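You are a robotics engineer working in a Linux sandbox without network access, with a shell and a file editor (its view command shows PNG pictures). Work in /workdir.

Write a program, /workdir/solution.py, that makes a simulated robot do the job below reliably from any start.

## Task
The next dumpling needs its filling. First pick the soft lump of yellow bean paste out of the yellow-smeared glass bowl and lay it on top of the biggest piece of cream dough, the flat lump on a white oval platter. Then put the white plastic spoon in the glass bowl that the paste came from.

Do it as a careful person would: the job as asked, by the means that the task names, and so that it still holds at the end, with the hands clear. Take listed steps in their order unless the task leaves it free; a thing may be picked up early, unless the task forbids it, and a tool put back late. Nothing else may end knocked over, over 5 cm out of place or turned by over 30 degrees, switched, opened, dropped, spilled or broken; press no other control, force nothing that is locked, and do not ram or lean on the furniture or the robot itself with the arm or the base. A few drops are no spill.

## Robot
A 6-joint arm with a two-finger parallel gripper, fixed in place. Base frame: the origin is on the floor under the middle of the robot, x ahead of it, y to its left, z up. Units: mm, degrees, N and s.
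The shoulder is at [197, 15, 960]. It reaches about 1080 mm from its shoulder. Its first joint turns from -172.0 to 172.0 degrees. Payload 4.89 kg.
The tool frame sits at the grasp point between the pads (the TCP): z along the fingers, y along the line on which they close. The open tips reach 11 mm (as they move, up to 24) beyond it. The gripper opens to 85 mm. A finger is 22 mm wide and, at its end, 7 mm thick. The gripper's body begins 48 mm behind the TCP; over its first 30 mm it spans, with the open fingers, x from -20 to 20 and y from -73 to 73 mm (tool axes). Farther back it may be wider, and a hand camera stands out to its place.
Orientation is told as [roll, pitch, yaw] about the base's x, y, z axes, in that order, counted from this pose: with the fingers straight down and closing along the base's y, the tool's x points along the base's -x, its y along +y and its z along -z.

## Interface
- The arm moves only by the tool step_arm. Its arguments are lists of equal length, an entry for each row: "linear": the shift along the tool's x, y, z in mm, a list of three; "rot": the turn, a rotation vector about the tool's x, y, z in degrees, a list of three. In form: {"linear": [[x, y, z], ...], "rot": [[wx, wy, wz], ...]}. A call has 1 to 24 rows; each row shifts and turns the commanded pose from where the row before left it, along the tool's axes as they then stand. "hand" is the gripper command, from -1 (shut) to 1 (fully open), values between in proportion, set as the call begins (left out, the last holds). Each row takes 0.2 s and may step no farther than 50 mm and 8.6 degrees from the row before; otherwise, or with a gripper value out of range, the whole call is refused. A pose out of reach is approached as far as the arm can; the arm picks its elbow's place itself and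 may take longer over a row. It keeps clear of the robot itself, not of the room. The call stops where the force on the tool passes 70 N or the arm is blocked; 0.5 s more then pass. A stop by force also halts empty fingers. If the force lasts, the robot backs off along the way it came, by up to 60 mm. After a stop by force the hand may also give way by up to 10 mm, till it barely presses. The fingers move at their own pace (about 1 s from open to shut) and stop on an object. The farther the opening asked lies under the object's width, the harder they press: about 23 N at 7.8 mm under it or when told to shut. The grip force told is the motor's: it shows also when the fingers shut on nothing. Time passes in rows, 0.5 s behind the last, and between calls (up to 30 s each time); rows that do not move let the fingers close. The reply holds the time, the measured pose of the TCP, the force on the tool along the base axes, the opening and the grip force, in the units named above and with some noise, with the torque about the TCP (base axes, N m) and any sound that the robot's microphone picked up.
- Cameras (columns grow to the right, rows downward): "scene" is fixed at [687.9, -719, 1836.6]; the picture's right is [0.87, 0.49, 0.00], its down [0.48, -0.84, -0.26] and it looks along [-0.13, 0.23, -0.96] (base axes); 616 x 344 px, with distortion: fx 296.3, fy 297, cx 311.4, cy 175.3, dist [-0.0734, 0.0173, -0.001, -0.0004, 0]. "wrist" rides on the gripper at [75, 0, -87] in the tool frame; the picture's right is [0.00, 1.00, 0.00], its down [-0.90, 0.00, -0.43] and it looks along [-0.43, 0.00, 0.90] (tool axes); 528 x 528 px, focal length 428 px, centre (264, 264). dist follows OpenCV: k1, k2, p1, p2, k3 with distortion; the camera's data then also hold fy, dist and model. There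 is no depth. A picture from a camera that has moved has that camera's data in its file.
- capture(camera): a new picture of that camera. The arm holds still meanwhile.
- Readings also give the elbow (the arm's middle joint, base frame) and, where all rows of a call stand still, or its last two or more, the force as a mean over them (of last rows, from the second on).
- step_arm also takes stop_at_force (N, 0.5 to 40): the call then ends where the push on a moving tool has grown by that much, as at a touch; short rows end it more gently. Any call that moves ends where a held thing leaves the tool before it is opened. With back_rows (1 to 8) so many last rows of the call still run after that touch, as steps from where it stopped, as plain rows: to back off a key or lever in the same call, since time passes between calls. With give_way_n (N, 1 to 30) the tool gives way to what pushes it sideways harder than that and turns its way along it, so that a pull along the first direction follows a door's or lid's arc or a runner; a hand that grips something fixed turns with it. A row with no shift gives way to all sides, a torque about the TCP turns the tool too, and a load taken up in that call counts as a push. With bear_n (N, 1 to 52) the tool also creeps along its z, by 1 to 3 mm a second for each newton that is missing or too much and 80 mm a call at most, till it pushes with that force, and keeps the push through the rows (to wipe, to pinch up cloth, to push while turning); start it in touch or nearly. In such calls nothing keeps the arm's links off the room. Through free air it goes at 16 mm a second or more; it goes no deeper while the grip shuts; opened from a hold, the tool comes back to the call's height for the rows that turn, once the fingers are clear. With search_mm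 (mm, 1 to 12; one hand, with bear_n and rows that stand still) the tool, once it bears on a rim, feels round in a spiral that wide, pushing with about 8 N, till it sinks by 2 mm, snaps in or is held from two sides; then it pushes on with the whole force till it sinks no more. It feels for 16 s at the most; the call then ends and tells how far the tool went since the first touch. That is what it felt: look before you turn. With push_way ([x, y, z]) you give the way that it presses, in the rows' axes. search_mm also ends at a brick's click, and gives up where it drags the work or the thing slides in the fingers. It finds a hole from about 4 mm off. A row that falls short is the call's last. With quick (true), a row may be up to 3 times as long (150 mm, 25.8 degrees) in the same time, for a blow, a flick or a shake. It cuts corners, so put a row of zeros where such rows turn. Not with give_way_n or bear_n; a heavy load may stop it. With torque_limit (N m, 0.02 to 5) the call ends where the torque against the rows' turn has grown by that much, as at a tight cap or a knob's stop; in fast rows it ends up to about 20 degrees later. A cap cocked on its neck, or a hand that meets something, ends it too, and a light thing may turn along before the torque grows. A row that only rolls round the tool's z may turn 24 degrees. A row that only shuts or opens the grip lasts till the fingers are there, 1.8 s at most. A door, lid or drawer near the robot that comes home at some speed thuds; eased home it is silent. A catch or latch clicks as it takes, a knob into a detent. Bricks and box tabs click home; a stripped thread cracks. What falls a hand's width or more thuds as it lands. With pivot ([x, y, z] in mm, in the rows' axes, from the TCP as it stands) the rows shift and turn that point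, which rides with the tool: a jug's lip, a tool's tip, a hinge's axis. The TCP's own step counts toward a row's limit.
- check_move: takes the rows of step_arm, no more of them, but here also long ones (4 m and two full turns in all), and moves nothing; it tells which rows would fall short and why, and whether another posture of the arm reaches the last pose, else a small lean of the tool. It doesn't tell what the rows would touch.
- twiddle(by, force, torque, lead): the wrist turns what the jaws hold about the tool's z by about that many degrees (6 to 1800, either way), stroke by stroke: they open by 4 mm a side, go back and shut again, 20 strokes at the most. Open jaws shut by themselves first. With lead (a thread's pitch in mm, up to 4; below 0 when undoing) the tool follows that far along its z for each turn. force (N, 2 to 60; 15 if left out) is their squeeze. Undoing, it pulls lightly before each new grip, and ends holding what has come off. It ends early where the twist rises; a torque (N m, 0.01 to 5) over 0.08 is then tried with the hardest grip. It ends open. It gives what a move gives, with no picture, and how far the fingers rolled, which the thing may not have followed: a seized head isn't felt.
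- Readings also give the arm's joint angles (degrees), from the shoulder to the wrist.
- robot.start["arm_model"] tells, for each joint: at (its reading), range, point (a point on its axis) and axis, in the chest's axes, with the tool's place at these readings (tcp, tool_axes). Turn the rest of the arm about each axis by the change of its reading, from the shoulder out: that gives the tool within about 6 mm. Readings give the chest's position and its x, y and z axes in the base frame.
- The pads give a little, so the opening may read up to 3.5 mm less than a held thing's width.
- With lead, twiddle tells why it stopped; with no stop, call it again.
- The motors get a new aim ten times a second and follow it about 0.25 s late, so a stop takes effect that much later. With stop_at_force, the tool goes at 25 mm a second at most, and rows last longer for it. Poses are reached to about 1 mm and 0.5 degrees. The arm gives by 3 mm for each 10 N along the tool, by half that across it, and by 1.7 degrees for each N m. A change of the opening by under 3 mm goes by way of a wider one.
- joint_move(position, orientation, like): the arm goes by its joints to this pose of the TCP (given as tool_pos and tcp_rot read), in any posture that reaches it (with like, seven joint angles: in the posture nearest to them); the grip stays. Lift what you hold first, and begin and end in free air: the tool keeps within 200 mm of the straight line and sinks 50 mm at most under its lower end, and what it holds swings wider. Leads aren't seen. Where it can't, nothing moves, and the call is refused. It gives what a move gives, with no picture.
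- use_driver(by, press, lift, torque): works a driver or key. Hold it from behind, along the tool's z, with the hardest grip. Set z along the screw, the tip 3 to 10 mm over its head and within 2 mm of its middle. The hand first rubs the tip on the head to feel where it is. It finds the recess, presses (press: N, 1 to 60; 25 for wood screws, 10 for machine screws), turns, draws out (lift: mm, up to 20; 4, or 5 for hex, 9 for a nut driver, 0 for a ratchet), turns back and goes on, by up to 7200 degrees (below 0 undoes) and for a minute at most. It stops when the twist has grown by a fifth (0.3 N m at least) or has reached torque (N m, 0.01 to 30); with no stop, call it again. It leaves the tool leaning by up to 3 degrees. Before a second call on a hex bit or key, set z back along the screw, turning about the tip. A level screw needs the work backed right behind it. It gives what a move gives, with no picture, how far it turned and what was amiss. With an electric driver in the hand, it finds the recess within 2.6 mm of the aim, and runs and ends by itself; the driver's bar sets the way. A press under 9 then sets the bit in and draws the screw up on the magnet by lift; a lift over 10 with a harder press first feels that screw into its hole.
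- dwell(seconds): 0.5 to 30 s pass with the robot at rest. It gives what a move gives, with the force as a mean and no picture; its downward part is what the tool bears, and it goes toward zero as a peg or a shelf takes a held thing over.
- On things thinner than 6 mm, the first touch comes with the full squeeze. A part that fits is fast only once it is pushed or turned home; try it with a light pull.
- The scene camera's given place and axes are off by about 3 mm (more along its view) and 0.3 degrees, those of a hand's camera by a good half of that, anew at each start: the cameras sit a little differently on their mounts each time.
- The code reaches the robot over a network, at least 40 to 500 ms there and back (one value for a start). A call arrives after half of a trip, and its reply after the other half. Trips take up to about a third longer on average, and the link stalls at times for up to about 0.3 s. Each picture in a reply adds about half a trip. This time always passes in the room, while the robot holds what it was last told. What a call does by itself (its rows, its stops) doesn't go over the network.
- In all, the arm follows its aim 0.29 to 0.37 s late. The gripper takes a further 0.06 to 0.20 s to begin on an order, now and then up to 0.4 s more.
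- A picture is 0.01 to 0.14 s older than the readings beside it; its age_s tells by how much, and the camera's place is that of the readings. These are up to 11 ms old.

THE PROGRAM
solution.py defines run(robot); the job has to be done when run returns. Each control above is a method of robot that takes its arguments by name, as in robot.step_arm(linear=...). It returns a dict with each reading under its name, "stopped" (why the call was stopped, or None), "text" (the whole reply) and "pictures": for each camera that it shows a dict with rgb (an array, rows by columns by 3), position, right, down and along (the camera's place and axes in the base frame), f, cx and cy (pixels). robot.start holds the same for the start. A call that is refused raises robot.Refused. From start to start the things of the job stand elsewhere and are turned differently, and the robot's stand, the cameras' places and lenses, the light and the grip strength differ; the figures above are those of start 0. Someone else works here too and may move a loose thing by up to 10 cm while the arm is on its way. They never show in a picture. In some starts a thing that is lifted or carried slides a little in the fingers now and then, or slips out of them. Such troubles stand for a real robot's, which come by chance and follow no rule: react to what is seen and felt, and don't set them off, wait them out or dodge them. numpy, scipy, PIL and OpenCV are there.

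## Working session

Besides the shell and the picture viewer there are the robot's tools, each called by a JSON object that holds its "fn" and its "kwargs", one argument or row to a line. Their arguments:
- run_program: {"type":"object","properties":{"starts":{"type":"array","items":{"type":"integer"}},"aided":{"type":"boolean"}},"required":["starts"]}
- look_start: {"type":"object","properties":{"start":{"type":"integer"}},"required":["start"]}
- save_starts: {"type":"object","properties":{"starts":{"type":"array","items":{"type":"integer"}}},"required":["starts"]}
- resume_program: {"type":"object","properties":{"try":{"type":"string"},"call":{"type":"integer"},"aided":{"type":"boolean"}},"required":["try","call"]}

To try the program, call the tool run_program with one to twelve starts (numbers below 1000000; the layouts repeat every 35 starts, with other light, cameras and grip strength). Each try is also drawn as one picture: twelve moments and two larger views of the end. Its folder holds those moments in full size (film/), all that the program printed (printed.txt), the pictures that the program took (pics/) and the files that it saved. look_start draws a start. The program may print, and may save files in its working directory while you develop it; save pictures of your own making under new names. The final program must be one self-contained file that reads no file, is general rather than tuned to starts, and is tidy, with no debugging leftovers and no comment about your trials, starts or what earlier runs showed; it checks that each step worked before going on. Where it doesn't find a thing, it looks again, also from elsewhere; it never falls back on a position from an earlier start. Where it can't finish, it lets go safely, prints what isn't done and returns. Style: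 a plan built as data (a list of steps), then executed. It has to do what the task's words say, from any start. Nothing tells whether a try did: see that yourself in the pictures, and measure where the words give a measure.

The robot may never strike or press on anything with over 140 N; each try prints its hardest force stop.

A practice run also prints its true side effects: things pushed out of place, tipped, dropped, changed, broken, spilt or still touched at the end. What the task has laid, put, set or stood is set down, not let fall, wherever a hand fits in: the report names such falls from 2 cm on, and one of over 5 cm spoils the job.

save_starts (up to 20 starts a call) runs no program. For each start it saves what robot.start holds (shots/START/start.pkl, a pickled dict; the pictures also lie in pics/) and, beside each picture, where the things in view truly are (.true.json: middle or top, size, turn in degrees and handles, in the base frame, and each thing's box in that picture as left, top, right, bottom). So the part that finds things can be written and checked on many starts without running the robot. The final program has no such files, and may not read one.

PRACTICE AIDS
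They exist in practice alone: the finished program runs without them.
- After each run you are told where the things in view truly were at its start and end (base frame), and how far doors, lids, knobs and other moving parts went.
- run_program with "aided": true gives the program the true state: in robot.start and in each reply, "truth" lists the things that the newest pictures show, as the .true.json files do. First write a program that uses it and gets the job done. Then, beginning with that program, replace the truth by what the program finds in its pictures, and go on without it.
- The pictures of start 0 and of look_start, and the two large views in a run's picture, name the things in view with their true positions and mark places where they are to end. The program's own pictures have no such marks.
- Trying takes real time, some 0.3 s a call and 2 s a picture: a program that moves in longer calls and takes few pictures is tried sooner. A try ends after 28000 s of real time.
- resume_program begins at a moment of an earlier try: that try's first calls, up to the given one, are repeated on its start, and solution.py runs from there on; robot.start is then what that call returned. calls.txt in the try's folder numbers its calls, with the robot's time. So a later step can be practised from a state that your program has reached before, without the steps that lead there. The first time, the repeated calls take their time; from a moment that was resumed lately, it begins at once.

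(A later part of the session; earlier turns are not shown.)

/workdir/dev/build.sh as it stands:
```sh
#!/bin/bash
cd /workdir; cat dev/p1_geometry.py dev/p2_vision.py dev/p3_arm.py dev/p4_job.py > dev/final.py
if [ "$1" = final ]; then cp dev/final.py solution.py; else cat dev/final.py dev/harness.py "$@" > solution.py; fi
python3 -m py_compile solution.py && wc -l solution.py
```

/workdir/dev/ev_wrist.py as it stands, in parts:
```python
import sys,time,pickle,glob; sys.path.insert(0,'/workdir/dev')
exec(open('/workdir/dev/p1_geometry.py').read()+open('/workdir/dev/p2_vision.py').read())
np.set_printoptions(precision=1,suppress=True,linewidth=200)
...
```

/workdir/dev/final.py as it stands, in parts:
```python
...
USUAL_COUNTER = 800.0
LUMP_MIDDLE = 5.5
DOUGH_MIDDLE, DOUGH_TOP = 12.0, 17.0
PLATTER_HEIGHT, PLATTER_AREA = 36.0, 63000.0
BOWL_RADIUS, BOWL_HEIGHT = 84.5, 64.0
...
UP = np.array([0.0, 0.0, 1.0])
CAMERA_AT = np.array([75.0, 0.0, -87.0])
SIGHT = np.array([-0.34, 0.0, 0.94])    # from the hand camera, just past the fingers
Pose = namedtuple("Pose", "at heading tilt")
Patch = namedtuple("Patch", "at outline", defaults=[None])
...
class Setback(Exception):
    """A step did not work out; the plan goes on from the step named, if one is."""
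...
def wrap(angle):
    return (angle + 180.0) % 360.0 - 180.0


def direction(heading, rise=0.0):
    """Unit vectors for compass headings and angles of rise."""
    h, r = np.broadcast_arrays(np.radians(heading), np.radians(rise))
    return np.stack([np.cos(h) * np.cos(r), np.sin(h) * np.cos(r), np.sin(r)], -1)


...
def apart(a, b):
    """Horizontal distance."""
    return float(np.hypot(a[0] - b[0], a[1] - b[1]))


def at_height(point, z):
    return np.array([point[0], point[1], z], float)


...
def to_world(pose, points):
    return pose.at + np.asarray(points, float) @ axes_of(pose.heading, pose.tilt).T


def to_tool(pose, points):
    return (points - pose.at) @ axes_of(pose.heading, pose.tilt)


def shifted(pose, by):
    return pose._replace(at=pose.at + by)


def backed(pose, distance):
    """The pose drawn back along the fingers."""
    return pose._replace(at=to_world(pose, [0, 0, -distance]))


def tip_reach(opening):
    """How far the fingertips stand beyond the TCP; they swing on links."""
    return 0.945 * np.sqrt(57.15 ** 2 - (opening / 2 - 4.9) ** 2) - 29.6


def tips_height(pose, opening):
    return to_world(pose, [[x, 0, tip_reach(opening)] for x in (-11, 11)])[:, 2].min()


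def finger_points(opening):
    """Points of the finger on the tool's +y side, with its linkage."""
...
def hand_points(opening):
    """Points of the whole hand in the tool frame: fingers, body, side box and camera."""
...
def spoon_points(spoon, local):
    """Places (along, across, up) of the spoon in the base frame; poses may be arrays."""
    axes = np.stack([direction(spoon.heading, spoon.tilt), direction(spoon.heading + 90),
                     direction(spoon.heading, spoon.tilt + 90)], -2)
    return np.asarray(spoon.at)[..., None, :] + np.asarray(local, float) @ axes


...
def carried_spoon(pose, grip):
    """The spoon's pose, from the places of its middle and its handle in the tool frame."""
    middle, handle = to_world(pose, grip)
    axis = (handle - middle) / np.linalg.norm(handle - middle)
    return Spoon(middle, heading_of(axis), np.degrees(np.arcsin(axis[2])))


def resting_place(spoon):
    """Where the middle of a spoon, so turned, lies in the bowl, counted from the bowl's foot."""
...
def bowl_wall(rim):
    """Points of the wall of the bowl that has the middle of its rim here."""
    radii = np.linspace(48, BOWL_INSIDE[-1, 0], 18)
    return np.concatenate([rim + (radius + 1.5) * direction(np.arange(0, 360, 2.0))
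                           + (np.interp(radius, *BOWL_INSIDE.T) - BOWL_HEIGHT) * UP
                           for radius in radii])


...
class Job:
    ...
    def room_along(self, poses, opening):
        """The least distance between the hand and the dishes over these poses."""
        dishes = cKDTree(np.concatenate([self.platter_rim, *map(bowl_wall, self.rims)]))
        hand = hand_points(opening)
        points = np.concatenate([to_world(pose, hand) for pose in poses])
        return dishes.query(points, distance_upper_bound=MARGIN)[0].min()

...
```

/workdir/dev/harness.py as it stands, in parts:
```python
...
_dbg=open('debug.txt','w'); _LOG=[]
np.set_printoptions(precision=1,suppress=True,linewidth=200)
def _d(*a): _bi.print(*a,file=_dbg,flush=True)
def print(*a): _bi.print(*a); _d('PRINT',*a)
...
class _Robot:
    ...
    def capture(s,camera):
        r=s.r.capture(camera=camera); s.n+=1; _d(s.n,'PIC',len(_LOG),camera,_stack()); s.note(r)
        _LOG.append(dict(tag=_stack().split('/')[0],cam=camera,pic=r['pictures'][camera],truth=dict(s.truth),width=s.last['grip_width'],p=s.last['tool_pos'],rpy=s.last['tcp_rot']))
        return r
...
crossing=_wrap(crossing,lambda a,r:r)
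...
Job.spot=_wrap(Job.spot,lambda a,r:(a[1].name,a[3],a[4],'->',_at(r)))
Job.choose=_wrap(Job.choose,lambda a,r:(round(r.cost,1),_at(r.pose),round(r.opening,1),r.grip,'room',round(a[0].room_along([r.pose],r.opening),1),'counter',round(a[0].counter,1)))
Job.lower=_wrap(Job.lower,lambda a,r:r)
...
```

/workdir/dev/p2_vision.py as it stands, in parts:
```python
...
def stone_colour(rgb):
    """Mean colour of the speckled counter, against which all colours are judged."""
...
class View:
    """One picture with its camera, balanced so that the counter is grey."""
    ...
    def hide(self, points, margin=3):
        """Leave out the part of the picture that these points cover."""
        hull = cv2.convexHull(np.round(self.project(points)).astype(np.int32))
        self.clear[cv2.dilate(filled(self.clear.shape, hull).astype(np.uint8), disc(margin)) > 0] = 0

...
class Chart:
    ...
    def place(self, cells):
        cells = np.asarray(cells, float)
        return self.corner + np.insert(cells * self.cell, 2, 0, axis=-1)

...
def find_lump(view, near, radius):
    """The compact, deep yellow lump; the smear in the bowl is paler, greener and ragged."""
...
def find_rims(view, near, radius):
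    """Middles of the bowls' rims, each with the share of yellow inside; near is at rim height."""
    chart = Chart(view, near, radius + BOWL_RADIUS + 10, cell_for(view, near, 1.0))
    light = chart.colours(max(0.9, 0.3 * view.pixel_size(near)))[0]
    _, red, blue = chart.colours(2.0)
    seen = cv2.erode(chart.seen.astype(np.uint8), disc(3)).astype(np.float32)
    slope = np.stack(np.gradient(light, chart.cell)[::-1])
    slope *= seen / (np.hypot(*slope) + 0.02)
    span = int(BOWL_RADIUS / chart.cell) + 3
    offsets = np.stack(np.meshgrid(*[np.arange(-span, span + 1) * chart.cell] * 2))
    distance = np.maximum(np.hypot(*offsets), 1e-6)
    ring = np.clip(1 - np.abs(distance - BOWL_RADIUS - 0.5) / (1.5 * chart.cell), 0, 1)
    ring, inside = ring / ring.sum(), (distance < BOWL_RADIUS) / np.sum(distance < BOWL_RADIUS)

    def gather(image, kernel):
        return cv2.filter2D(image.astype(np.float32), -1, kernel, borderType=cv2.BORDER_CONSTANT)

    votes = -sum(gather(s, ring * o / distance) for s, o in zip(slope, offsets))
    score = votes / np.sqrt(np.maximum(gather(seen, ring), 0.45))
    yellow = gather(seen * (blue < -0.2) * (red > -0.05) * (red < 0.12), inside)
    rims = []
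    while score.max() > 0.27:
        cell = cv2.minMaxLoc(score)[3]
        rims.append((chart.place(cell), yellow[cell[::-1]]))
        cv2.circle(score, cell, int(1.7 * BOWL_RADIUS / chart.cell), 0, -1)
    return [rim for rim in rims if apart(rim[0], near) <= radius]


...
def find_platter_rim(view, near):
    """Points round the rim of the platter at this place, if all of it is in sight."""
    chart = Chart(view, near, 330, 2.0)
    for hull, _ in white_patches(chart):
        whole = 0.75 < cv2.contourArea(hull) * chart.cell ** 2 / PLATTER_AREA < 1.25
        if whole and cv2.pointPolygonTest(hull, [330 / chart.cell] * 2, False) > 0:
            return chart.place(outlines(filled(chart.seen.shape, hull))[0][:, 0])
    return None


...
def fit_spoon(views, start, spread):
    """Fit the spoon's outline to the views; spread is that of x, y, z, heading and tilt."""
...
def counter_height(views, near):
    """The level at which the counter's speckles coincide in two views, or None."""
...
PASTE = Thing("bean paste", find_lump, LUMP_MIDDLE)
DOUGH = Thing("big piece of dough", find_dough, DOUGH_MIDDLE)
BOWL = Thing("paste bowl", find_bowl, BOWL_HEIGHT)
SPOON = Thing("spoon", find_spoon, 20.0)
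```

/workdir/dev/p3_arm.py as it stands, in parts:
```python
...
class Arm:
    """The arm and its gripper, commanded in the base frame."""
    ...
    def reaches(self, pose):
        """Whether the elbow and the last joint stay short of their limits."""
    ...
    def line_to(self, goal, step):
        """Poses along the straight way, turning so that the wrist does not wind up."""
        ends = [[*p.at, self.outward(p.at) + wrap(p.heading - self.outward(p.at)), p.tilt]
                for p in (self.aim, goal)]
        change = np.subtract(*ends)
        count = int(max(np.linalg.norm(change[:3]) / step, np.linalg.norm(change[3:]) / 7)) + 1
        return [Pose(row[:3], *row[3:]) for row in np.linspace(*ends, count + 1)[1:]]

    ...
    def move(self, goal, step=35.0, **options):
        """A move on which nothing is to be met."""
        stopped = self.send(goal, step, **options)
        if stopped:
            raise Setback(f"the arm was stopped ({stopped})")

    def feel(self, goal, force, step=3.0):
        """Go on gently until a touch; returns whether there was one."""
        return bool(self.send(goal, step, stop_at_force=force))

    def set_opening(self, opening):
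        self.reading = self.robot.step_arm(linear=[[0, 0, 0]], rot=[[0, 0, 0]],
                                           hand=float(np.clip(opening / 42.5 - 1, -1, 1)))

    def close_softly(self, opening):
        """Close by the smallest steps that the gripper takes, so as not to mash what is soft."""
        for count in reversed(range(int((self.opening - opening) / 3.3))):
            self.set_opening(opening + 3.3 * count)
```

View /tmp/a.png

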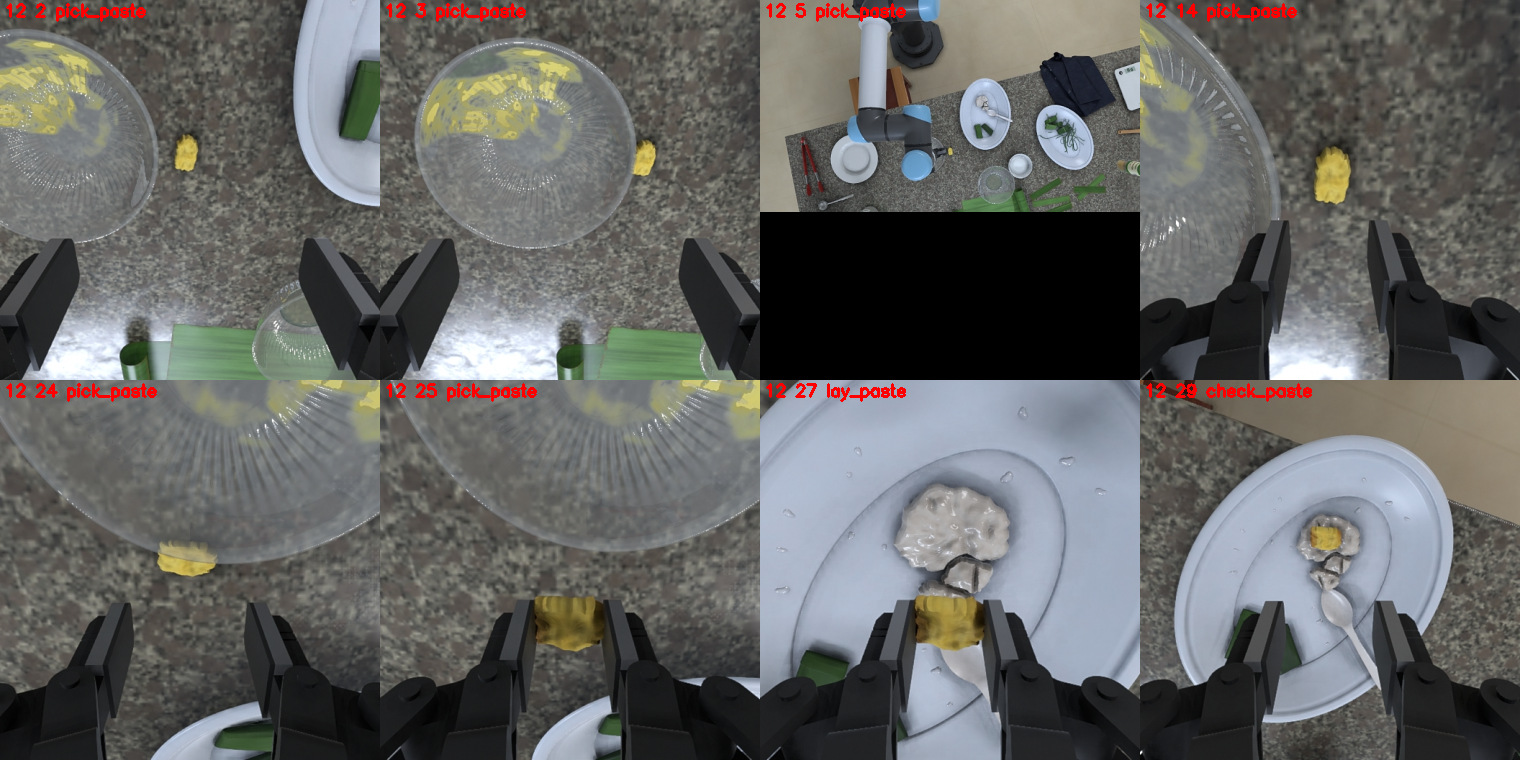

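```bash
cd /workdir; sed -i 's/while score.max() > 0.27:/while score.max() > 0.36:/' dev/p2_vision.py
cat > dev/p4_job.py <<'EOF'
# ---------------------------------------------------------------- the job

HIGH_LOOK, LOW_LOOK = 300.0, 175.0      # from the hand camera to what it looks at
FREE_HEIGHT = 120.0                     # of the fingertips, when the empty hand travels
LAST_STRETCH = 12 * UP                  # every grip and release ends straight down
MARGIN = 12.0                           # wished for between the hand and the dishes
SPOON_GRIP, SPOON_OPENING, SPOON_REST_TILT = 8.0, 28.0, 13.0

Option = namedtuple("Option", "cost pose entry opening closed", defaults=[None])


class Job:
    """What is known of the room, and the steps of the job."""

    def __init__(self, robot):
        self.robot, self.arm = robot, Arm(robot)
        self.counter = USUAL_COUNTER
        self.stone = {}
        self.scene_correction = np.zeros(3)
        self.places = {}
        self.other_dishes = np.empty((0, 3))
        self.taken = None               # the option by which the thing in the hand was gripped
        self.grip = None                # where that thing is in the tool frame
        self.blocked = []               # poses on the way to which the hand met something
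        self.squeeze = 0.85             # opening on the paste, as a share of its width

    # ---- looking

    def view_of(self, camera, picture=None):
        picture = picture or self.robot.capture(camera=camera)["pictures"][camera]
        if camera not in self.stone:
            self.stone[camera] = stone_colour(picture["rgb"])
        if camera == "scene":
            return View(picture, self.stone[camera], self.scene_correction)
        view = View(picture, self.stone[camera])
        for side in (1, -1):
            view.hide(to_world(self.arm.pose, finger_points(self.arm.opening) * [1, side, 1]))
        return view

    def look_pose(self, target, distance, side=0.0):
        for tilt in range(-5, 46, 3):
            pose = Pose(np.zeros(3), self.arm.outward(target), tilt)
            pose = shifted(pose, target - to_world(pose, CAMERA_AT + [0, side, 0] + distance * SIGHT))
            if self.arm.reaches(pose):
                return pose
        return None

    def look(self, target, distance=HIGH_LOOK, side=0.0):
        pose = self.look_pose(target, distance, side)
        if pose is None:
            raise Setback("the place to look at is out of reach")
        self.arm.move(pose, 25.0 if self.taken else 40.0)
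        return self.view_of("wrist")

    def expected(self, thing):
        """Where the thing was last seen; failing that, at the dough or amid the fixed picture."""
        picture = self.robot.start["pictures"]["scene"]
        eye, along = np.array(picture["position"]), np.array(picture["along"])
        middle = eye + along * (self.counter - eye[2]) / along[2]
        return at_height(self.places.get(thing, self.places.get(DOUGH, middle)),
                         self.counter + thing.height)

    def spot(self, thing, view, near, radius):
        """Look for the thing in this view and note its place."""
        found = thing.find(view, near, radius)
        if found:
            self.places[thing] = found.at
        return found

    def spot_in_scene(self, thing, scene):
        return self.spot(thing, scene, self.expected(thing), 260 if thing is SPOON else 750)

    def search(self, thing):
        """Look for a missing thing from above and from all round, with both cameras."""
        middle = self.expected(thing)
        for shift in [0 * UP, *(160 * direction(np.arange(0, 360, 60)))]:
            if self.look_pose(middle + shift, HIGH_LOOK):
                self.rise(FREE_HEIGHT)
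                if (self.spot(thing, self.look(middle + shift), middle + shift, 150)
                        or self.spot_in_scene(thing, self.view_of("scene"))):
                    return
        raise Setback(f"the {thing.name} is not to be seen")

    def locate(self, thing, distance=HIGH_LOOK):
        """Bring the thing into the middle of the hand camera's view; returns it and the view."""
        if thing not in self.places:
            self.search(thing)
        for side in (0, 30, -30, 0):
            aim = self.places[thing]
            view = self.look(aim, distance, side)
            found = self.spot(thing, view, aim, 120)
            if found and apart(found.at, aim) < 30:
                return found, view
            if not found:
                self.search(thing)
        raise Setback(f"the {thing.name} cannot be seen clearly")

    def second_look(self, view, target):
        """Note the bowl if this view has it, then look from beside, away from the glass."""
        self.spot(BOWL, view, at_height(target, self.counter + BOWL_HEIGHT), 190)
        return self.look(target, side=np.copysign(70, (self.expected(BOWL) - target) @ view.axes[:, 0]))

    # ---- choosing and making moves

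    def choose(self, options):
        """The cheapest option in reach, counting want of room and likeness to blocked tries."""
        bowl = [bowl_wall(self.expected(BOWL))] if BOWL in self.places else []
        dishes = cKDTree(np.concatenate([self.other_dishes, *bowl]))
        best, least = None, np.inf
        for option in sorted(options, key=lambda option: option.cost):
            pose = option.pose
            if option.cost >= least:
                break
            way = [pose] + [backed(shifted(pose, LAST_STRETCH), back) for back in (0, 20, 40, 70)]
            if not all(map(self.arm.reaches, way + self.arm.line_to(option.entry, 40))):
                continue
            hand = hand_points(option.opening)
            room = dishes.query(np.concatenate([to_world(stop, hand) for stop in way]),
                                distance_upper_bound=MARGIN)[0].min()
            repeats = sum(apart(old.at, pose.at) < 30 and abs(wrap(old.heading - pose.heading)) < 45
                          and abs(old.tilt - pose.tilt) < 12 for old in self.blocked)
            cost = option.cost + 8 * max(MARGIN - room, 0) + 40 * repeats
            if room > 3 and cost < least:
                best, least = option, cost
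        if best is None:
            raise Setback("there is no way to get the hand there")
        return best

    def raised(self, pose, height):
        """The pose drawn back along the fingers till their tips are so high over the counter."""
        lack = self.counter + height - tips_height(pose, self.arm.opening)
        return backed(pose, max(lack, 0) / np.cos(np.radians(pose.tilt)))

    def rise(self, height, step=20.0):
        goal = self.raised(self.arm.aim, height)
        if np.linalg.norm(goal.at - self.arm.aim.at) > 2:
            self.arm.move(goal, step)

    def pick_option(self, cost, pose, opening, closed=None):
        return Option(cost, pose, self.raised(shifted(pose, LAST_STRETCH), FREE_HEIGHT), opening, closed)

    def hover(self, option):
        """Come down along the fingers to a little short of a grip, and look from there."""
        self.arm.set_opening(option.opening)
        self.arm.move(option.entry)
        if self.arm.feel(backed(shifted(option.pose, LAST_STRETCH), 50), 4.0, 5.0):
            self.blocked.append(option.pose)
            raise Setback("something is in the hand's way")
        return self.view_of("wrist")

    def lower(self, pose, force, overshoot):
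        """Go on to the pose and past it until a touch; returns how far above it that came."""
        touched = (self.arm.feel(shifted(pose, LAST_STRETCH), force + 1, 5.0)
                   or self.arm.feel(shifted(pose, -overshoot * UP), force, 2.0))
        return self.arm.pose.at[2] - pose.at[2] if touched else None

    def release(self, opening):
        self.arm.set_opening(opening)
        self.taken = None
        self.rise(FREE_HEIGHT, 15.0)

    def lost(self, thing, resume):
        self.places[thing] = at_height(self.arm.pose.at, self.counter + thing.height)
        return Setback(f"the {thing.name} is not in the hand", resume)

    # ---- the steps

    def survey(self):
        """Measure the counter's height and take everything's place from the fixed camera."""
        picture = self.robot.start["pictures"]["scene"]
        scene = self.view_of("scene", picture)
        if not self.spot_in_scene(PASTE, scene):
            self.spot_in_scene(DOUGH, scene)
        middle = at_height(self.expected(PASTE), self.counter)
        views = [self.look(middle, HIGH_LOOK + 30, side) for side in (40, -40)]
        self.counter = counter_height(views, middle) or self.counter
        rough = self.spot_in_scene(PASTE, scene)
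        exact = rough and find_lump(views[1], rough.at, 20)
        if exact:
            self.scene_correction = exact.at - rough.at
            scene = self.view_of("scene", picture)
        for thing in (PASTE, DOUGH, BOWL, SPOON):
            self.spot_in_scene(thing, scene)
        rims = find_rims(scene, at_height(middle, self.counter + BOWL_HEIGHT), 450)
        platter = find_platter_rim(scene, at_height(self.expected(DOUGH), self.counter + PLATTER_HEIGHT))
        self.other_dishes = np.concatenate(
            [platter] + [bowl_wall(at) for at, _ in rims if apart(at, self.expected(BOWL)) > 30])

    def pinches(self, lump):
        """Ways to pinch the lump: across it or, where room is short, by its ends."""
        def width(heading):
            return np.ptp(lump.outline @ direction(heading + 90))

        axis, bowl = min(range(0, 180, 3), key=width), self.expected(BOWL)
        for quarter, skew, tilt in product(range(4), range(-20, 21, 10), range(-30, 31, 5)):
            heading, closed = axis + 90 * quarter + skew, self.squeeze * width(axis + 90 * quarter)
            tips = lump.at + 11 * np.sin(np.radians(tilt)) * direction(heading)
            pose = backed(Pose(tips, heading, tilt), tip_reach(closed))
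            pose = shifted(pose, (lump.at[2] - LUMP_MIDDLE - tips_height(pose, closed)) * UP)
            sight = to_world(backed(pose, 60), CAMERA_AT) - lump.at
            through_glass = (apart(lump.at + sight * BOWL_HEIGHT / sight[2], bowl) - 15
                             < BOWL_RADIUS < apart(lump.at, bowl))
            cost = (25 * (quarter % 2) + 0.6 * abs(skew) + abs(tilt) + 30 * through_glass
                    + 0.03 * abs(wrap(heading - self.arm.outward(lump.at))))
            yield self.pick_option(cost, pose, width(heading) + 11, closed)

    def check_paste_held(self):
        lump = find_lump(self.view_of("wrist"), to_world(self.arm.pose, self.grip), 16)
        if not lump:
            raise self.lost(PASTE, "pick paste")
        self.grip = to_tool(self.arm.pose, lump.at)

    def pick_paste(self):
        self.rise(FREE_HEIGHT)
        lump, view = self.locate(PASTE)
        other_view = self.second_look(view, lump.at)
        other = find_lump(other_view, lump.at, 25)
        if not other:
            raise Setback("the paste is no longer where it was")
        at, miss = crossing([view.eye, other_view.eye], [lump.at, other.at])
        if miss > 5 or not -12 < at[2] - self.counter < 45:
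            raise Setback("the two views of the paste disagree")
        self.taken, self.places[PASTE] = None, at

        option = self.choose(self.pinches(Patch(at, lump.outline)))
        lump = find_lump(self.hover(option), at, 10)
        if not lump:
            raise Setback("the paste is no longer where it was")
        pose = shifted(option.pose, lump.at - at)
        touch = self.lower(pose, 2.5, 15)
        if touch is None or touch > 11:
            self.blocked.append(pose)
            raise Setback("the fingertips did not come down beside the paste")
        floor = tips_height(self.arm.pose, self.arm.opening)
        if abs(floor - self.counter) < 7 and at[2] - self.counter < LUMP_MIDDLE + 3:
            self.counter = floor
        self.arm.move(shifted(self.arm.aim, (floor + 1.2 - tips_height(self.arm.aim, option.closed)) * UP))
        self.taken = option._replace(pose=self.arm.aim)
        self.grip = to_tool(self.arm.pose, at_height(lump.at, floor + LUMP_MIDDLE))
        self.arm.close_softly(option.closed)
        try:
            self.rise(BOWL_HEIGHT + 14, 10.0)
            self.check_paste_held()
        except Setback:
            self.squeeze = max(self.squeeze - 0.06, 0.66)
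            raise

    def lay_paste(self):
        self.rise(BOWL_HEIGHT - 10, 10.0)
        dough, _ = self.locate(DOUGH, LOW_LOOK)
        self.check_paste_held()
        options = []
        for turn in range(-150, 151, 15):
            pose = Pose(np.zeros(3), self.arm.pose.heading + turn, self.taken.pose.tilt)
            lift = self.counter + DOUGH_TOP + 1.7 - tips_height(pose, self.arm.opening)
            pose = shifted(pose, at_height(dough.at - to_world(pose, self.grip), lift))
            options.append(Option(0.1 * abs(turn), pose, shifted(pose, 40 * UP), self.arm.opening + 9))
        option = self.choose(options)
        self.arm.move(option.entry, 15.0)
        touch = self.lower(option.pose, 1.5, 0)
        if touch is not None and touch > 12:
            raise Setback("the hand was stopped above the dough")
        self.places[PASTE] = at_height(dough.at, self.counter + DOUGH_TOP + LUMP_MIDDLE)
        self.release(option.opening)

    def check_paste(self):
        self.rise(FREE_HEIGHT)
        lump, view = self.locate(PASTE)
        dough = self.spot(DOUGH, view, self.expected(DOUGH), 120) or self.locate(DOUGH)[0]
        if apart(lump.at, dough.at) > 14:
            raise Setback("the paste does not lie on the dough", "pick paste")

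    def spoon_grips(self, spoon):
        """Ways to grip the handle, best leaning as the hand will have to at the bowl."""
        bowl = at_height(self.expected(BOWL), self.counter + 115)
        outward = self.arm.outward(bowl)
        needed = next((tilt for tilt in range(14, 27, 2) if self.arm.reaches(
            Pose(bowl + 12 * direction(outward), outward, tilt))), 28)
        point = spoon_points(spoon, [[SPOON_GRIP, 0, 2]])[0]
        for flip, lean in product((1, -1), range(-20, 21, 2)):
            pose = Pose(point, spoon.heading + 90 - 90 * flip, flip * spoon.tilt + lean)
            cost = abs(flip * SPOON_REST_TILT + lean - needed)
            yield self.pick_option(cost, backed(pose, tip_reach(SPOON_OPENING) - 8), SPOON_OPENING)

    def check_spoon_held(self):
        if self.arm.opening < 3:
            self.taken = None
            raise self.lost(SPOON, "pick spoon")

    def note_spoon_grip(self, spoon):
        self.grip = to_tool(self.arm.pose, spoon_points(spoon, [[0, 0, 0], [50, 0, 0]])) * [1, 0, 1]

    def pick_spoon(self):
        self.rise(FREE_HEIGHT)
        spoon, view = self.locate(SPOON)
        views = [view, self.second_look(view, spoon.at)]
        spoon, score = fit_spoon(views, spoon._replace(tilt=7.0), (3, 3, 10, 2, 10))
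        if score < 0.55:
            raise Setback("the two views of the spoon disagree")
        self.places[SPOON] = spoon.at
        self.spot_in_scene(BOWL, self.view_of("scene"))

        option = self.choose(self.spoon_grips(spoon))
        nearer, score = fit_spoon([self.hover(option)], spoon, (3, 3, 2, 2, 2))
        if score < 0.55:
            raise Setback("the spoon is no longer where it was")
        pose = shifted(option.pose, nearer.at - spoon.at)
        touch = self.lower(pose, 2.5, 9)
        if touch is not None and touch > 11:
            self.blocked.append(pose)
            raise Setback("the fingertips did not come down beside the handle")
        self.arm.move(backed(self.arm.aim, 2))
        self.arm.set_opening(0)
        if not 4 < self.arm.opening < 15:
            self.release(SPOON_OPENING)
            raise Setback("the fingers did not close on the handle")
        self.taken = option._replace(pose=self.arm.aim)
        self.note_spoon_grip(nearer)
        self.arm.move(shifted(self.arm.aim, 3 * direction(spoon.heading) + 15 * UP), 6.0)
        self.rise(BOWL_HEIGHT + 30)
        self.check_spoon_held()

    def put_spoon(self):
        self.check_spoon_held()
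        self.rise(BOWL_HEIGHT + 30)
        bowl, view = self.locate(BOWL, LOW_LOOK)
        self.check_spoon_held()
        spoon, score = fit_spoon([view], carried_spoon(self.arm.pose, self.grip), (6, 6, 3, 1, 2))
        if score > 0.5:
            self.note_spoon_grip(spoon)

        options = []
        for turn, tilt in product(range(-135, 136, 15), range(-30, 43, 2)):
            pose = Pose(np.zeros(3), self.arm.outward(bowl.at) + turn, tilt)
            spoon = carried_spoon(pose, self.grip)
            if -6 < spoon.tilt < 28:
                pose = shifted(pose, at_height(bowl.at, self.counter) + resting_place(spoon) - spoon.at)
                cost = abs(spoon.tilt - SPOON_REST_TILT) + 0.5 * abs(tilt) + 0.1 * abs(turn)
                options.append(Option(cost, pose, shifted(pose, 60 * UP), 22.0))
        option = self.choose(options)
        self.arm.move(option.entry, 15.0)
        touch = self.lower(option.pose, 1.5, 14)
        self.check_spoon_held()
        if touch is None or touch > 20:
            self.arm.move(option.entry, 15.0)
            raise Setback("the spoon did not come to rest in the bowl")
        self.places[SPOON] = carried_spoon(self.arm.pose, self.grip).at
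        self.release(option.opening)

    def check_spoon(self):
        self.rise(FREE_HEIGHT)
        spoon, view = self.locate(SPOON)
        bowl = self.spot(BOWL, view, self.expected(BOWL), 120) or self.locate(BOWL)[0]
        if apart(spoon.at, bowl.at) > 35:
            raise Setback("the spoon does not lie in the bowl", "pick spoon")

    def leave_safely(self):
        """Set down what may be in the hand where it was taken, and draw the hand clear."""
        self.rise(FREE_HEIGHT)
        if self.taken:
            self.arm.move(self.taken.entry, 25.0)
            self.arm.feel(self.taken.pose, 1.5)
            self.release(self.taken.opening)


Step = namedtuple("Step", "name action goal tries")
PLAN = [
    Step("survey", Job.survey, "find the things", 3),
    Step("pick paste", Job.pick_paste, "pick up the bean paste", 6),
    Step("lay paste", Job.lay_paste, "lay it on the biggest piece of dough", 8),
    Step("check paste", Job.check_paste, "see that it lies there", 3),
    Step("pick spoon", Job.pick_spoon, "pick up the spoon", 6),
    Step("put spoon", Job.put_spoon, "put it in the paste bowl", 8),
    Step("check spoon", Job.check_spoon, "see that it lies there", 3),
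    Step("check again", Job.check_paste, "see that the paste has stayed on the dough", 3),
]


def run(robot):
    job = Job(robot)
    names = [step.name for step in PLAN]
    failures = dict.fromkeys(names, 0)
    index = 0
    while index < len(PLAN):
        step = PLAN[index]
        try:
            step.action(job)
            index += 1
        except Setback as setback:
            print(f"{step.name}: {setback}")
            failures[step.name] += 1
            index = names.index(setback.resume or step.name)
            if failures[step.name] >= step.tries:
                break
    if index == len(PLAN):
        print("Done: the paste lies on the dough and the spoon in the paste bowl.")
        return
    try:
        job.leave_safely()
    except Setback as setback:
        print(f"leaving: {setback}")
    print("Not done: " + "; ".join(step.goal for step in PLAN[index:]))
EOF
python3 - <<'EOF'
v=open('/workdir/dev/p2_vision.py').read()
v=v.replace('''    """Points round the rim of the platter at this place, if all of it is in sight."""''','''    """Points round the rim of the platter at this place; none unless all of it is in sight."""''')
v=v.replace('''[0][:, 0])
    return None''','''[0][:, 0])
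    return np.empty((0, 3))''')
open('/workdir/dev/p2_vision.py','w').write(v)
h=open('/workdir/dev/harness.py').read()
h=h.replace("round(r.opening,1),r.grip,'room',round(a[0].room_along([r.pose],r.opening),1),","round(r.opening,1),r.closed,")
h=h.replace("np.set_printoptions(precision=1,","np.set_printoptions(legacy='1.25',precision=1,")
open('/workdir/dev/harness.py','w').write(h)
EOF
dev/build.sh
```

```text
1014 solution.py
```

{"fn": "run_program", "kwargs": {
  "starts": [0,12,16],
  "aided": true
}}

```text
start 0: the program ran to its end; ended at 118 s after 57 calls; force stops 0; side effects: none; picture: runs/014_start0/film.png
truly, at the start (base frame, mm): bean paste lump middle [671.0, -560.0, 805.0]; dough lump middle [677.0, -277.0, 810.0]; plastic spoon middle [788.0, -298.0, 823.0], turned -174.0 degrees; glass paste bowl middle [624.0, -753.0, 832.0], turned -28.0 degrees; leaf shred middle [512.0, -459.0, 801.0]; leaf shred middle [518.0, -468.0, 801.0]
truly, at the end (base frame, mm): bean paste lump middle [676.0, -281.0, 821.0]; dough lump middle [677.0, -277.0, 810.0]; plastic spoon middle [633.0, -766.0, 832.0], turned 127.0 degrees; glass paste bowl middle [625.0, -753.0, 832.0], turned -28.0 degrees; dough piece middle [706.0, -280.0, 811.0]; dough piece middle [713.0, -298.0, 811.0]; oval platter middle [723.0, -323.0, 818.0], turned -150.0 degrees; untied leaf parcel middle [771.0, -380.0, 810.0]; untied leaf parcel middle [739.0, -410.0, 811.0]; rice bowl middle [978.0, -452.0, 826.0], turned -135.0 degrees; tied leaf parcel middle [1018.0, -186.0, 810.0]; tied leaf parcel middle [1029.0, -218.0, 813.0]; leaf tie middle [1048.0, -260.0, 817.0]; glass oil bowl middle [921.0, -579.0, 832.0], turned -135.0 degrees; tied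 leaf parcel middle [1056.0, -189.0, 810.0]
truly, parts that move: top island drawer unit drawer slides from 0 (shut) to 475 (open) mm: 0 at the start, 0 to 0 on the way, 0 at the end
Done: the paste lies on the dough and the spoon in the paste bowl.

start 12: the program ran to its end; ended at 124 s after 58 calls; force stops 0; side effects: none; picture: runs/014_start12/film.png
truly, at the start (base frame, mm): bean paste lump middle [706.0, -595.0, 805.0]; dough lump middle [712.0, -313.0, 810.0]; plastic spoon middle [824.0, -334.0, 823.0], turned -174.0 degrees; glass paste bowl middle [619.0, -658.0, 832.0], turned -3.0 degrees; leaf shred middle [547.0, -494.0, 801.0]; leaf shred middle [553.0, -503.0, 801.0]
truly, at the end (base frame, mm): bean paste lump middle [714.0, -310.0, 821.0]; dough lump middle [712.0, -313.0, 810.0]; plastic spoon middle [627.0, -669.0, 832.0], turned 131.0 degrees; glass paste bowl middle [620.0, -658.0, 832.0], turned -4.0 degrees; dough piece middle [741.0, -316.0, 811.0]; dough piece middle [749.0, -334.0, 811.0]; oval platter middle [758.0, -358.0, 818.0], turned -151.0 degrees; untied leaf parcel middle [806.0, -416.0, 810.0]; untied leaf parcel middle [775.0, -445.0, 811.0]; rice bowl middle [1013.0, -487.0, 826.0], turned -135.0 degrees; tied leaf parcel middle [1054.0, -221.0, 810.0]; tied leaf parcel middle [1064.0, -253.0, 813.0]; leaf tie middle [1083.0, -296.0, 817.0]; glass oil bowl middle [956.0, -615.0, 832.0], turned -135.0 degrees; tied leaf parcel middle [1091.0, -224.0, 810.0]
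truly, parts that move: top island drawer unit drawer slides from 0 (shut) to 475 (open) mm: 0 at the start, 0 to 0 on the way, 0 at the end
Done: the paste lies on the dough and the spoon in the paste bowl.

start 16: the program ran to its end; ended at 112 s after 57 calls; force stops 0; side effects: none; picture: runs/014_start16/film.png
truly, at the start (base frame, mm): bean paste lump middle [741.0, -560.0, 805.0]; dough lump middle [748.0, -277.0, 810.0]; plastic spoon middle [859.0, -298.0, 823.0], turned -174.0 degrees; glass paste bowl middle [704.0, -759.0, 832.0], turned -56.0 degrees; dinner plate middle [368.0, -820.0, 812.0], turned -135.0 degrees
truly, at the end (base frame, mm): bean paste lump middle [743.0, -281.0, 821.0]; dough lump middle [748.0, -277.0, 810.0]; plastic spoon middle [709.0, -769.0, 831.0], turned 129.0 degrees; glass paste bowl middle [704.0, -759.0, 832.0], turned -56.0 degrees; dough piece middle [776.0, -280.0, 811.0]; dough piece middle [784.0, -298.0, 811.0]; oval platter middle [793.0, -323.0, 818.0], turned -150.0 degrees; untied leaf parcel middle [842.0, -380.0, 810.0]; untied leaf parcel middle [810.0, -410.0, 811.0]; rice bowl middle [1049.0, -452.0, 826.0], turned -135.0 degrees; glass oil bowl middle [992.0, -579.0, 832.0], turned -135.0 degrees
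truly, parts that move: top island drawer unit drawer slides from 0 (shut) to 475 (open) mm: 0 at the start, 0 to 0 on the way, 0 at the end
Done: the paste lies on the dough and the spoon in the paste bowl.
```

View /workdir/runs/014_start12/film.png

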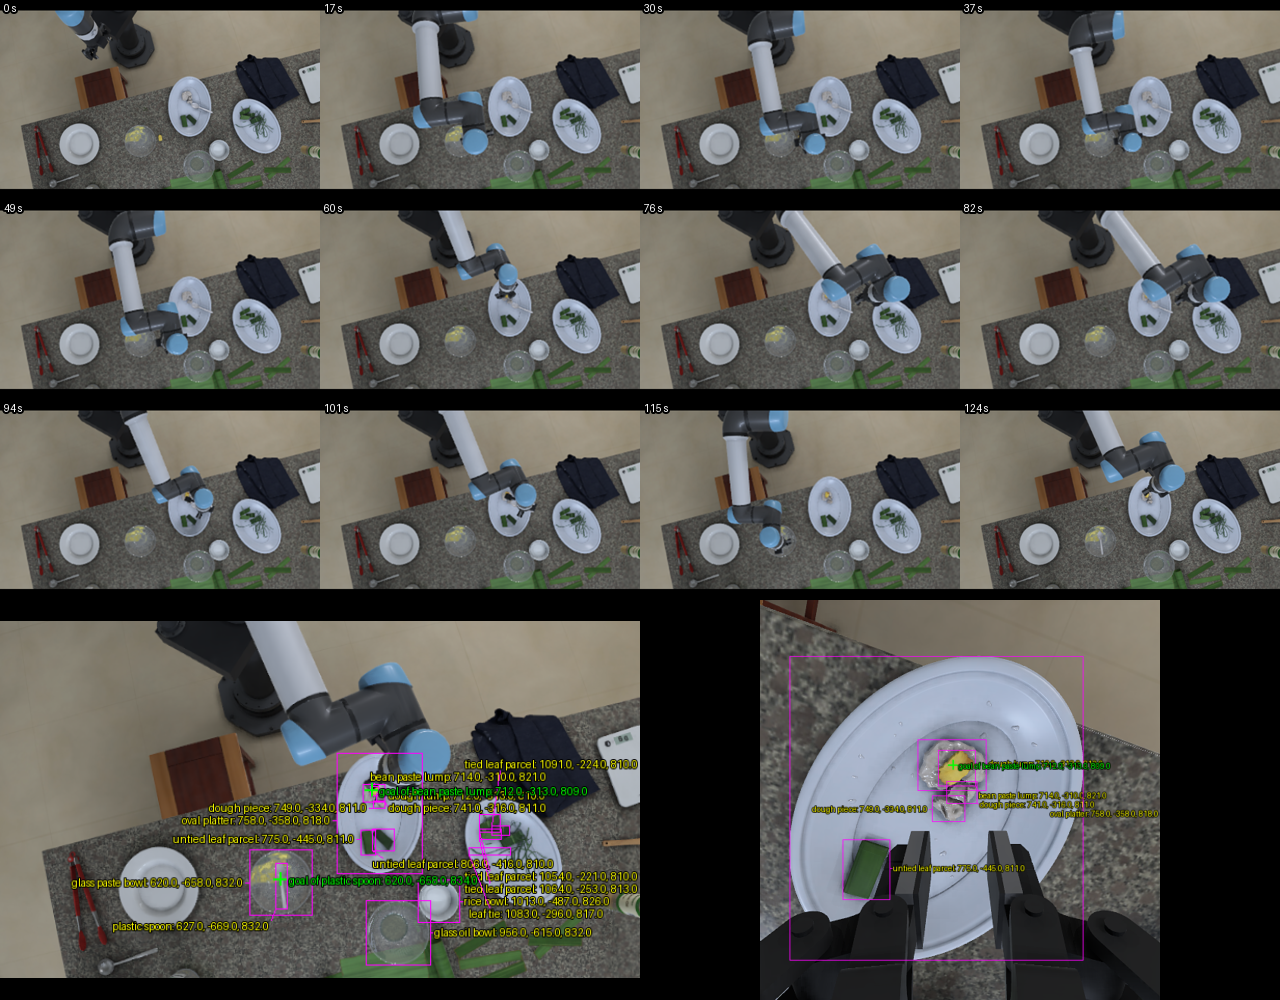

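```bash
cd /workdir; cut -c1-200 runs/014_start12/debug.txt
```

```text
      TRUE bean paste lump [706.0, -595.0, 805.0] None None
      TRUE dough lump [712.0, -313.0, 810.0] None None
      TRUE plastic spoon [824.0, -334.0, 823.0] -174.0 14
      TRUE glass paste bowl [619.0, -658.0, 832.0] -3.0 0
       spot ('bean paste', array([ 613.8, -414.4,  805.5]), 750, '->', (array([ 709.9, -596.3,  805.5]),))
1 t=4.5 survey/look/move/send 13 {} [653.2, -595.7, 1022.9] [-0.2, -1.1, -42.5] w 84.9 0.1 F [-0.8, -0.2, -0.5]  
2 PIC 0 wrist survey/look/view_of
3 t=6.9 survey/look/move/send 5 {} [707.3, -538.0, 1022.6] [-0.2, -1.1, -42.5] w 84.9 0.1 F [0.3, -0.2, 0.3]  
4 PIC 1 wrist survey/look/view_of
       counter_height 804.5
       spot ('bean paste', array([ 709.9, -596.3,  810. ]), 750, '->', (array([ 709.8, -596. ,  810. ]),))
       find_lump (array([ 709.8, -596. ,  810. ]), 20, '->', (array([ 703.9, -594.2,  810. ]),), array([21.3, 36.3]))
       spot ('bean paste', array([ 709.8, -596. ,  810. ]), 750, '->', (array([ 703.7, -594. ,  810. ]),))
       spot ('big piece of dough', array([ 614. , -414.7,  816.5]), 750, '->', (array([ 710. , -314.1,  816.5]),))
       find_rims [(array([ 619.8, -655.7]), 0.16), (array([ 953.2, -611.9]), 0.0)]
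       spot ('paste bowl', array([ 710. , -314.1,  868.5]), 750, '->', (array([ 619.8, -655.7,  868.5]),))
       fit_spoon (1, (array([ 821.7, -333. ,  821.5]), 8.5, -4.5), 0.89)
       spot ('spoon', array([ 710. , -314.1,  824.5]), 260, '->', (array([ 821.7, -333. ,  821.5]), 8.5, -4.5))
       find_rims [(array([ 618.8, -655.3]), 0.16), (array([ 953.6, -612.1]), -0.0)]
5 t=17.1 pick_paste/locate/look/move/send 4 {} [682.3, -573.7, 1005.7] [-0.2, -1.1, -42.5] w 84.9 0.1 F [-0.7, -0.2, -0.3]  
6 PIC 2 wrist pick_paste/locate/look/view_of
       spot ('bean paste', array([ 703.7, -594. ,  810. ]), 120, '->', (array([ 703.8, -594.1,  810. ]),))
       find_rims [(array([ 617.3, -657.6]), 0.093)]
       spot ('paste bowl', array([ 703.8, -594.1,  868.5]), 190, '->', (array([ 617.3, -657.6,  868.5]),))
7 t=19.6 pick_paste/second_look/look/move/send 4 {} [729.2, -524.1, 1004.8] [-0.2, -1.1, -42.5] w 84.9 0.1 F [0.4, 0.6, -0.1]  
8 PIC 3 wrist pick_paste/second_look/look/view_of
       find_lump (array([ 703.8, -594.1,  810. ]), 25, '->', (array([ 704. , -594.2,  810. ]),), array([21.6, 36.3]))
       crossing (array([ 704. , -594.3,  809.7]), 0.21352196808479626)
       choose (37.9, (array([ 705.6, -592.8,  829.2]), 222.0, 10.0), 47.3, 30.831262286928403, 'counter', 804.5)
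9 t=22.7 pick_paste/hover/set_opening 1 {'hand': 0.11} [729.1, -524.2, 1004.8] [-0.2, -1.1, -42.5] w 47.4 0.0 F [0.9, 0.5, -0.1]  
10 t=26.7 pick_paste/hover/move/send 16 {} [718.7, -580.8, 937.3] [0.0, -10.2, -137.9] w 47.4 0.1 F [0.3, 0.7, 0.7]  
11 t=30.0 pick_paste/hover/feel/send 12 {'stop_at_force': 4.0} [712.7, -587.2, 890.3] [0.0, -10.2, -137.9] w 47.4 0.1 F [0.0, 0.3, 0.3]  
12 PIC 4 wrist pick_paste/hover/view_of
       find_lump (array([ 704. , -594.3,  809.7]), 10, '->', (array([ 707.5, -593.1,  809.7]),), array([24.9, 35.7]))
13 t=33.7 pick_paste/lower/feel/send 12 {'stop_at_force': 3.5} [710.0, -592.3, 842.1] [0.0, -10.2, -137.9] w 47.4 0.1 F [-1.0, 0.5, -0.5]  
14 t=36.8 pick_paste/lower/feel/send 16 {'stop_at_force': 2.5} [709.2, -592.1, 823.0] [0.0, -10.1, -137.9] w 47.4 0.1 F [0.3, -0.1, -0.1] stopped in row 12: the force on the tool changed by as much as
       lower -6.197322131646388
15 t=38.3 pick_paste/move/send 3 {} [709.3, -592.2, 826.4] [0.0, -10.2, -137.9] w 47.4 0.1 F [1.0, 0.0, 0.2]  
16 t=40.0 pick_paste/close_softly/set_opening 1 {'hand': 0.04} [709.0, -592.1, 826.9] [0.0, -10.2, -137.9] w 44.3 0.0 F [-0.2, -0.1, -0.4]  
17 t=41.7 pick_paste/close_softly/set_opening 1 {'hand': -0.04} [709.0, -592.1, 827.0] [0.0, -10.2, -137.9] w 41.3 0.1 F [0.9, -0.9, 0.1]  
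18 t=43.3 pick_paste/close_softly/set_opening 1 {'hand': -0.12} [709.3, -592.1, 826.2] [0.0, -10.2, -137.9] w 37.0 0.0 F [0.2, -0.1, -0.4]  
19 t=45.0 pick_paste/close_softly/set_opening 1 {'hand': -0.2} [709.3, -592.1, 826.2] [0.0, -10.2, -137.9] w 34.5 0.1 F [0.4, 1.9, -0.2]  
20 t=46.3 pick_paste/close_softly/set_opening 1 {'hand': -0.27} [708.4, -592.6, 826.2] [0.0, -10.1, -137.9] w 29.1 0.3 F [0.5, -0.8, -0.3]  
21 t=49.1 pick_paste/rise/move/send 10 {} [718.9, -582.2, 902.6] [0.0, -10.1, -137.9] w 29.1 0.3 F [-0.4, -0.3, 0.3]  
22 PIC 5 wrist pick_paste/check_paste_held/view_of
      TRUE bean paste lump [716.0, -585.0, 879.0] None None
       find_lump (array([ 717.2, -583.1,  881.7]), 16, '->', (array([ 716.5, -584.5,  881.7]),), array([28.7, 26.1]))
23 t=54.2 lay_paste/locate/look/move/send 19 {} [730.0, -325.3, 893.7] [0.2, 5.2, -26.0] w 29.1 0.4 F [-0.5, -0.2, 0.1]  
24 PIC 6 wrist lay_paste/locate/look/view_of
      TRUE bean paste lump [729.0, -324.0, 870.0] None None
       spot ('big piece of dough', array([ 710. , -314.1,  816.5]), 120, '->', (array([ 707.9, -313.9,  816.5]),))
25 PIC 7 wrist lay_paste/check_paste_held/view_of
       find_lump (array([ 727.9, -324.2,  872.7]), 16, '->', (array([ 727.2, -323.9,  872.7]),), array([26.1, 23.2]))
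       choose (0.0, (array([ 705.7, -312.8,  843.9]), -26.0, 10.1), 38.1, None, 'counter', 800.0)
26 t=57.8 lay_paste/move/send 5 {} [706.4, -313.4, 884.9] [0.2, -10.2, -26.0] w 31.3 0.0 F [0.6, 0.1, -0.9]  
27 t=60.2 lay_paste/lower/feel/send 8 {'stop_at_force': 2.5} [705.7, -313.8, 856.7] [0.2, -10.2, -26.0] w 31.3 0.0 F [0.8, 0.2, 0.6]  
28 t=62.9 lay_paste/lower/feel/send 9 {'stop_at_force': 1.5} [706.9, -313.5, 844.9] [0.2, -10.2, -26.0] w 31.3 0.0 F [0.2, -0.5, -0.1]  
       lower None
29 t=64.2 lay_paste/release/set_opening 1 {'hand': -0.1} [706.9, -313.5, 844.8] [0.2, -10.2, -26.0] w 38.5 0.0 F [-0.3, -0.5, -0.2]  
30 t=66.9 lay_paste/release/rise/move/send 9 {} [689.1, -304.6, 943.3] [0.2, -10.1, -26.0] w 38.5 0.1 F [0.5, 0.4, 0.0]  
31 t=68.8 check_paste/locate/look/move/send 5 {} [697.6, -307.7, 1020.0] [0.1, 5.0, -26.2] w 38.5 0.1 F [-0.1, 0.2, 0.6]  
32 PIC 8 wrist check_paste/locate/look/view_of
      TRUE bean paste lump [714.0, -310.0, 821.0] None None
       spot ('bean paste', array([ 707.9, -313.9,  822.5]), 120, '->', (array([ 713.1, -310.2,  822.5]),))
       spot ('big piece of dough', array([ 707.9, -313.9,  812. ]), 120, '->', (array([ 709.1, -314.1,  812. ]),))
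33 t=71.3 pick_spoon/locate/look/move/send 5 {} [812.7, -330.8, 1019.1] [0.0, 5.0, -24.0] w 38.5 0.1 F [-0.9, 0.0, 0.1]  
34 PIC 9 wrist pick_spoon/locate/look/view_of
       fit_spoon (1, (array([ 822.8, -334.3,  827.6]), 5.9, 10.9), 0.93)
       spot ('spoon', array([ 821.7, -333. ,  821.5]), 120, '->', (array([ 822.8, -334.3,  827.6]), 5.9, 10.9))
       find_rims []
       spot ('paste bowl', array([ 822.8, -334.3,  864. ]), 190, '->', None)
35 t=75.5 pick_spoon/second_look/look/move/send 4 {} [842.0, -268.4, 1026.6] [0.0, 5.0, -24.0] w 38.5 0.0 F [0.2, 0.4, -0.3]  
36 PIC 10 wrist pick_spoon/second_look/look/view_of
       fit_spoon (2, (array([ 822.3, -334.3,  830.9]), 5.7, 12.7), 0.92)
37 PIC 11 scene pick_spoon/view_of
       find_rims [(array([ 618.9, -656. ]), 0.165), (array([ 955. , -612.2]), 0.0), (array([1042.6,  -98.1]), 0.0)]
       spot ('paste bowl', array([ 617.3, -657.6,  864. ]), 750, '->', (array([ 618.9, -656. ,  864. ]),))
       choose (1.0, (array([ 826.2, -334. ,  850. ]), 5.7, 12.7), 28.0, None, 'counter', 800.0)
38 t=81.5 pick_spoon/hover/set_opening 1 {'hand': -0.34} [842.6, -269.2, 1026.7] [0.0, 5.0, -24.0] w 28.4 0.0 F [0.2, -0.1, 0.2]  
39 t=83.8 pick_spoon/hover/move/send 7 {} [808.5, -337.4, 944.3] [0.0, -13.0, 5.5] w 28.4 0.0 F [-0.3, -0.4, 0.2]  
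40 t=86.5 pick_spoon/hover/feel/send 9 {'stop_at_force': 4.0} [815.1, -336.0, 912.5] [0.1, -13.0, 5.5] w 28.4 0.0 F [-0.1, -0.4, 1.2]  
41 PIC 12 wrist pick_spoon/hover/view_of
       fit_spoon (1, (array([ 821.2, -335. ,  829.9]), 6.0, 12.7), 0.92)
42 t=90.6 pick_spoon/lower/feel/send 13 {'stop_at_force': 3.5} [826.4, -335.0, 863.7] [0.1, -13.0, 5.5] w 28.4 0.1 F [0.2, 0.3, 0.0]  
43 t=93.9 pick_spoon/lower/feel/send 13 {'stop_at_force': 2.5} [826.3, -336.5, 843.7] [0.1, -12.9, 5.5] w 28.4 0.0 F [-1.1, -0.7, 1.0] stopped in row 13: the force on the tool changed by as much as wa
       lower -5.225714987219135
44 t=95.4 pick_spoon/move/send 3 {} [826.7, -336.2, 845.7] [0.1, -13.0, 5.5] w 28.4 0.0 F [0.2, 0.3, -0.4]  
45 t=97.0 pick_spoon/set_opening 1 {'hand': -1.0} [826.7, -336.2, 845.7] [0.1, -13.0, 5.5] w 9.9 29.2 F [-0.1, -0.5, 0.2]  
46 t=98.9 pick_spoon/move/send 5 {} [828.2, -337.5, 860.2] [0.1, -13.0, 5.5] w 9.9 28.1 F [-0.6, 0.0, -0.7]  
47 t=101.0 pick_spoon/rise/move/send 6 {} [815.4, -338.4, 920.4] [0.1, -13.0, 5.5] w 9.9 28.4 F [0.3, -1.1, -0.5]  
48 t=105.4 put_spoon/locate/look/move/send 18 {} [628.3, -665.1, 940.8] [0.0, -1.3, -49.6] w 8.6 29.3 F [0.4, 0.0, -0.9]  
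49 PIC 13 wrist put_spoon/locate/look/view_of
      TRUE plastic spoon [619.0, -654.0, 919.0] 130.0 1
       find_rims [(array([ 619.4, -658.5]), 0.089)]
       spot ('paste bowl', array([ 618.9, -656. ,  864. ]), 120, '->', (array([ 619.4, -658.5,  864. ]),))
       fit_spoon (1, (array([ 617.3, -654.5,  926.5]), -51.5, 0.8), 0.71)
       choose (7.5, (array([ 633.4, -675.1,  850.1]), -49.7, 14.0), 22.0, None, 'counter', 800.0)
50 t=108.4 put_spoon/move/send 5 {} [633.8, -673.5, 909.8] [0.2, -14.3, -49.5] w 8.6 29.1 F [0.4, 0.1, 0.8]  
51 t=111.6 put_spoon/lower/feel/send 12 {'stop_at_force': 2.5} [633.6, -674.3, 862.1] [0.2, -14.3, -49.5] w 8.6 28.8 F [0.4, 0.8, 0.0]  
52 t=113.5 put_spoon/lower/feel/send 16 {'stop_at_force': 1.5} [632.8, -675.0, 856.6] [0.2, -14.4, -49.5] w 8.6 29.4 F [-0.5, 0.5, 1.4] stopped in row 5: the force on the tool changed by as much as wa
       lower 6.45616906532814
53 t=114.9 put_spoon/release/set_opening 1 {'hand': -0.48} [632.9, -675.0, 856.5] [0.2, -14.3, -49.5] w 22.6 0.1 F [1.0, -0.7, 0.4]  
54 t=117.6 put_spoon/release/rise/move/send 9 {} [620.4, -657.3, 946.2] [-0.3, -14.2, -49.9] w 22.6 0.1 F [-0.8, -0.3, 0.8]  
55 t=119.5 check_spoon/locate/look/move/send 5 {} [607.7, -643.9, 1034.2] [-0.3, -0.6, -50.0] w 22.6 0.1 F [-0.4, -0.2, -0.5]  
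56 PIC 14 wrist check_spoon/locate/look/view_of
      TRUE plastic spoon [627.0, -669.0, 832.0] 131.0 14
       fit_spoon (1, (array([ 625.4, -667.6,  837.2]), -49.4, 15.5), 0.87)
       spot ('spoon', array([ 625.3, -666.2,  839.2]), 120, '->', (array([ 625.4, -667.6,  837.2]), -49.4, 15.5))
       find_rims [(array([ 619.9, -658. ]), 0.118)]
       spot ('paste bowl', array([ 619.4, -658.5,  864. ]), 120, '->', (array([ 619.9, -658. ,  864. ]),))
57 t=123.8 check_paste/locate/look/move/send 11 {} [707.0, -302.9, 1020.2] [0.0, 5.5, -25.7] w 22.6 0.0 F [0.2, -0.9, 0.3]  
58 PIC 15 wrist check_paste/locate/look/view_of
       spot ('bean paste', array([ 713.1, -310.2,  822.5]), 120, '->', (array([ 713.2, -310.4,  822.5]),))
       spot ('big piece of dough', array([ 709.1, -314.1,  812. ]), 120, '->', (array([ 709.2, -314.8,  812. ]),))
PRINT Done: the paste lies on the dough and the spoon in the paste bowl.
```

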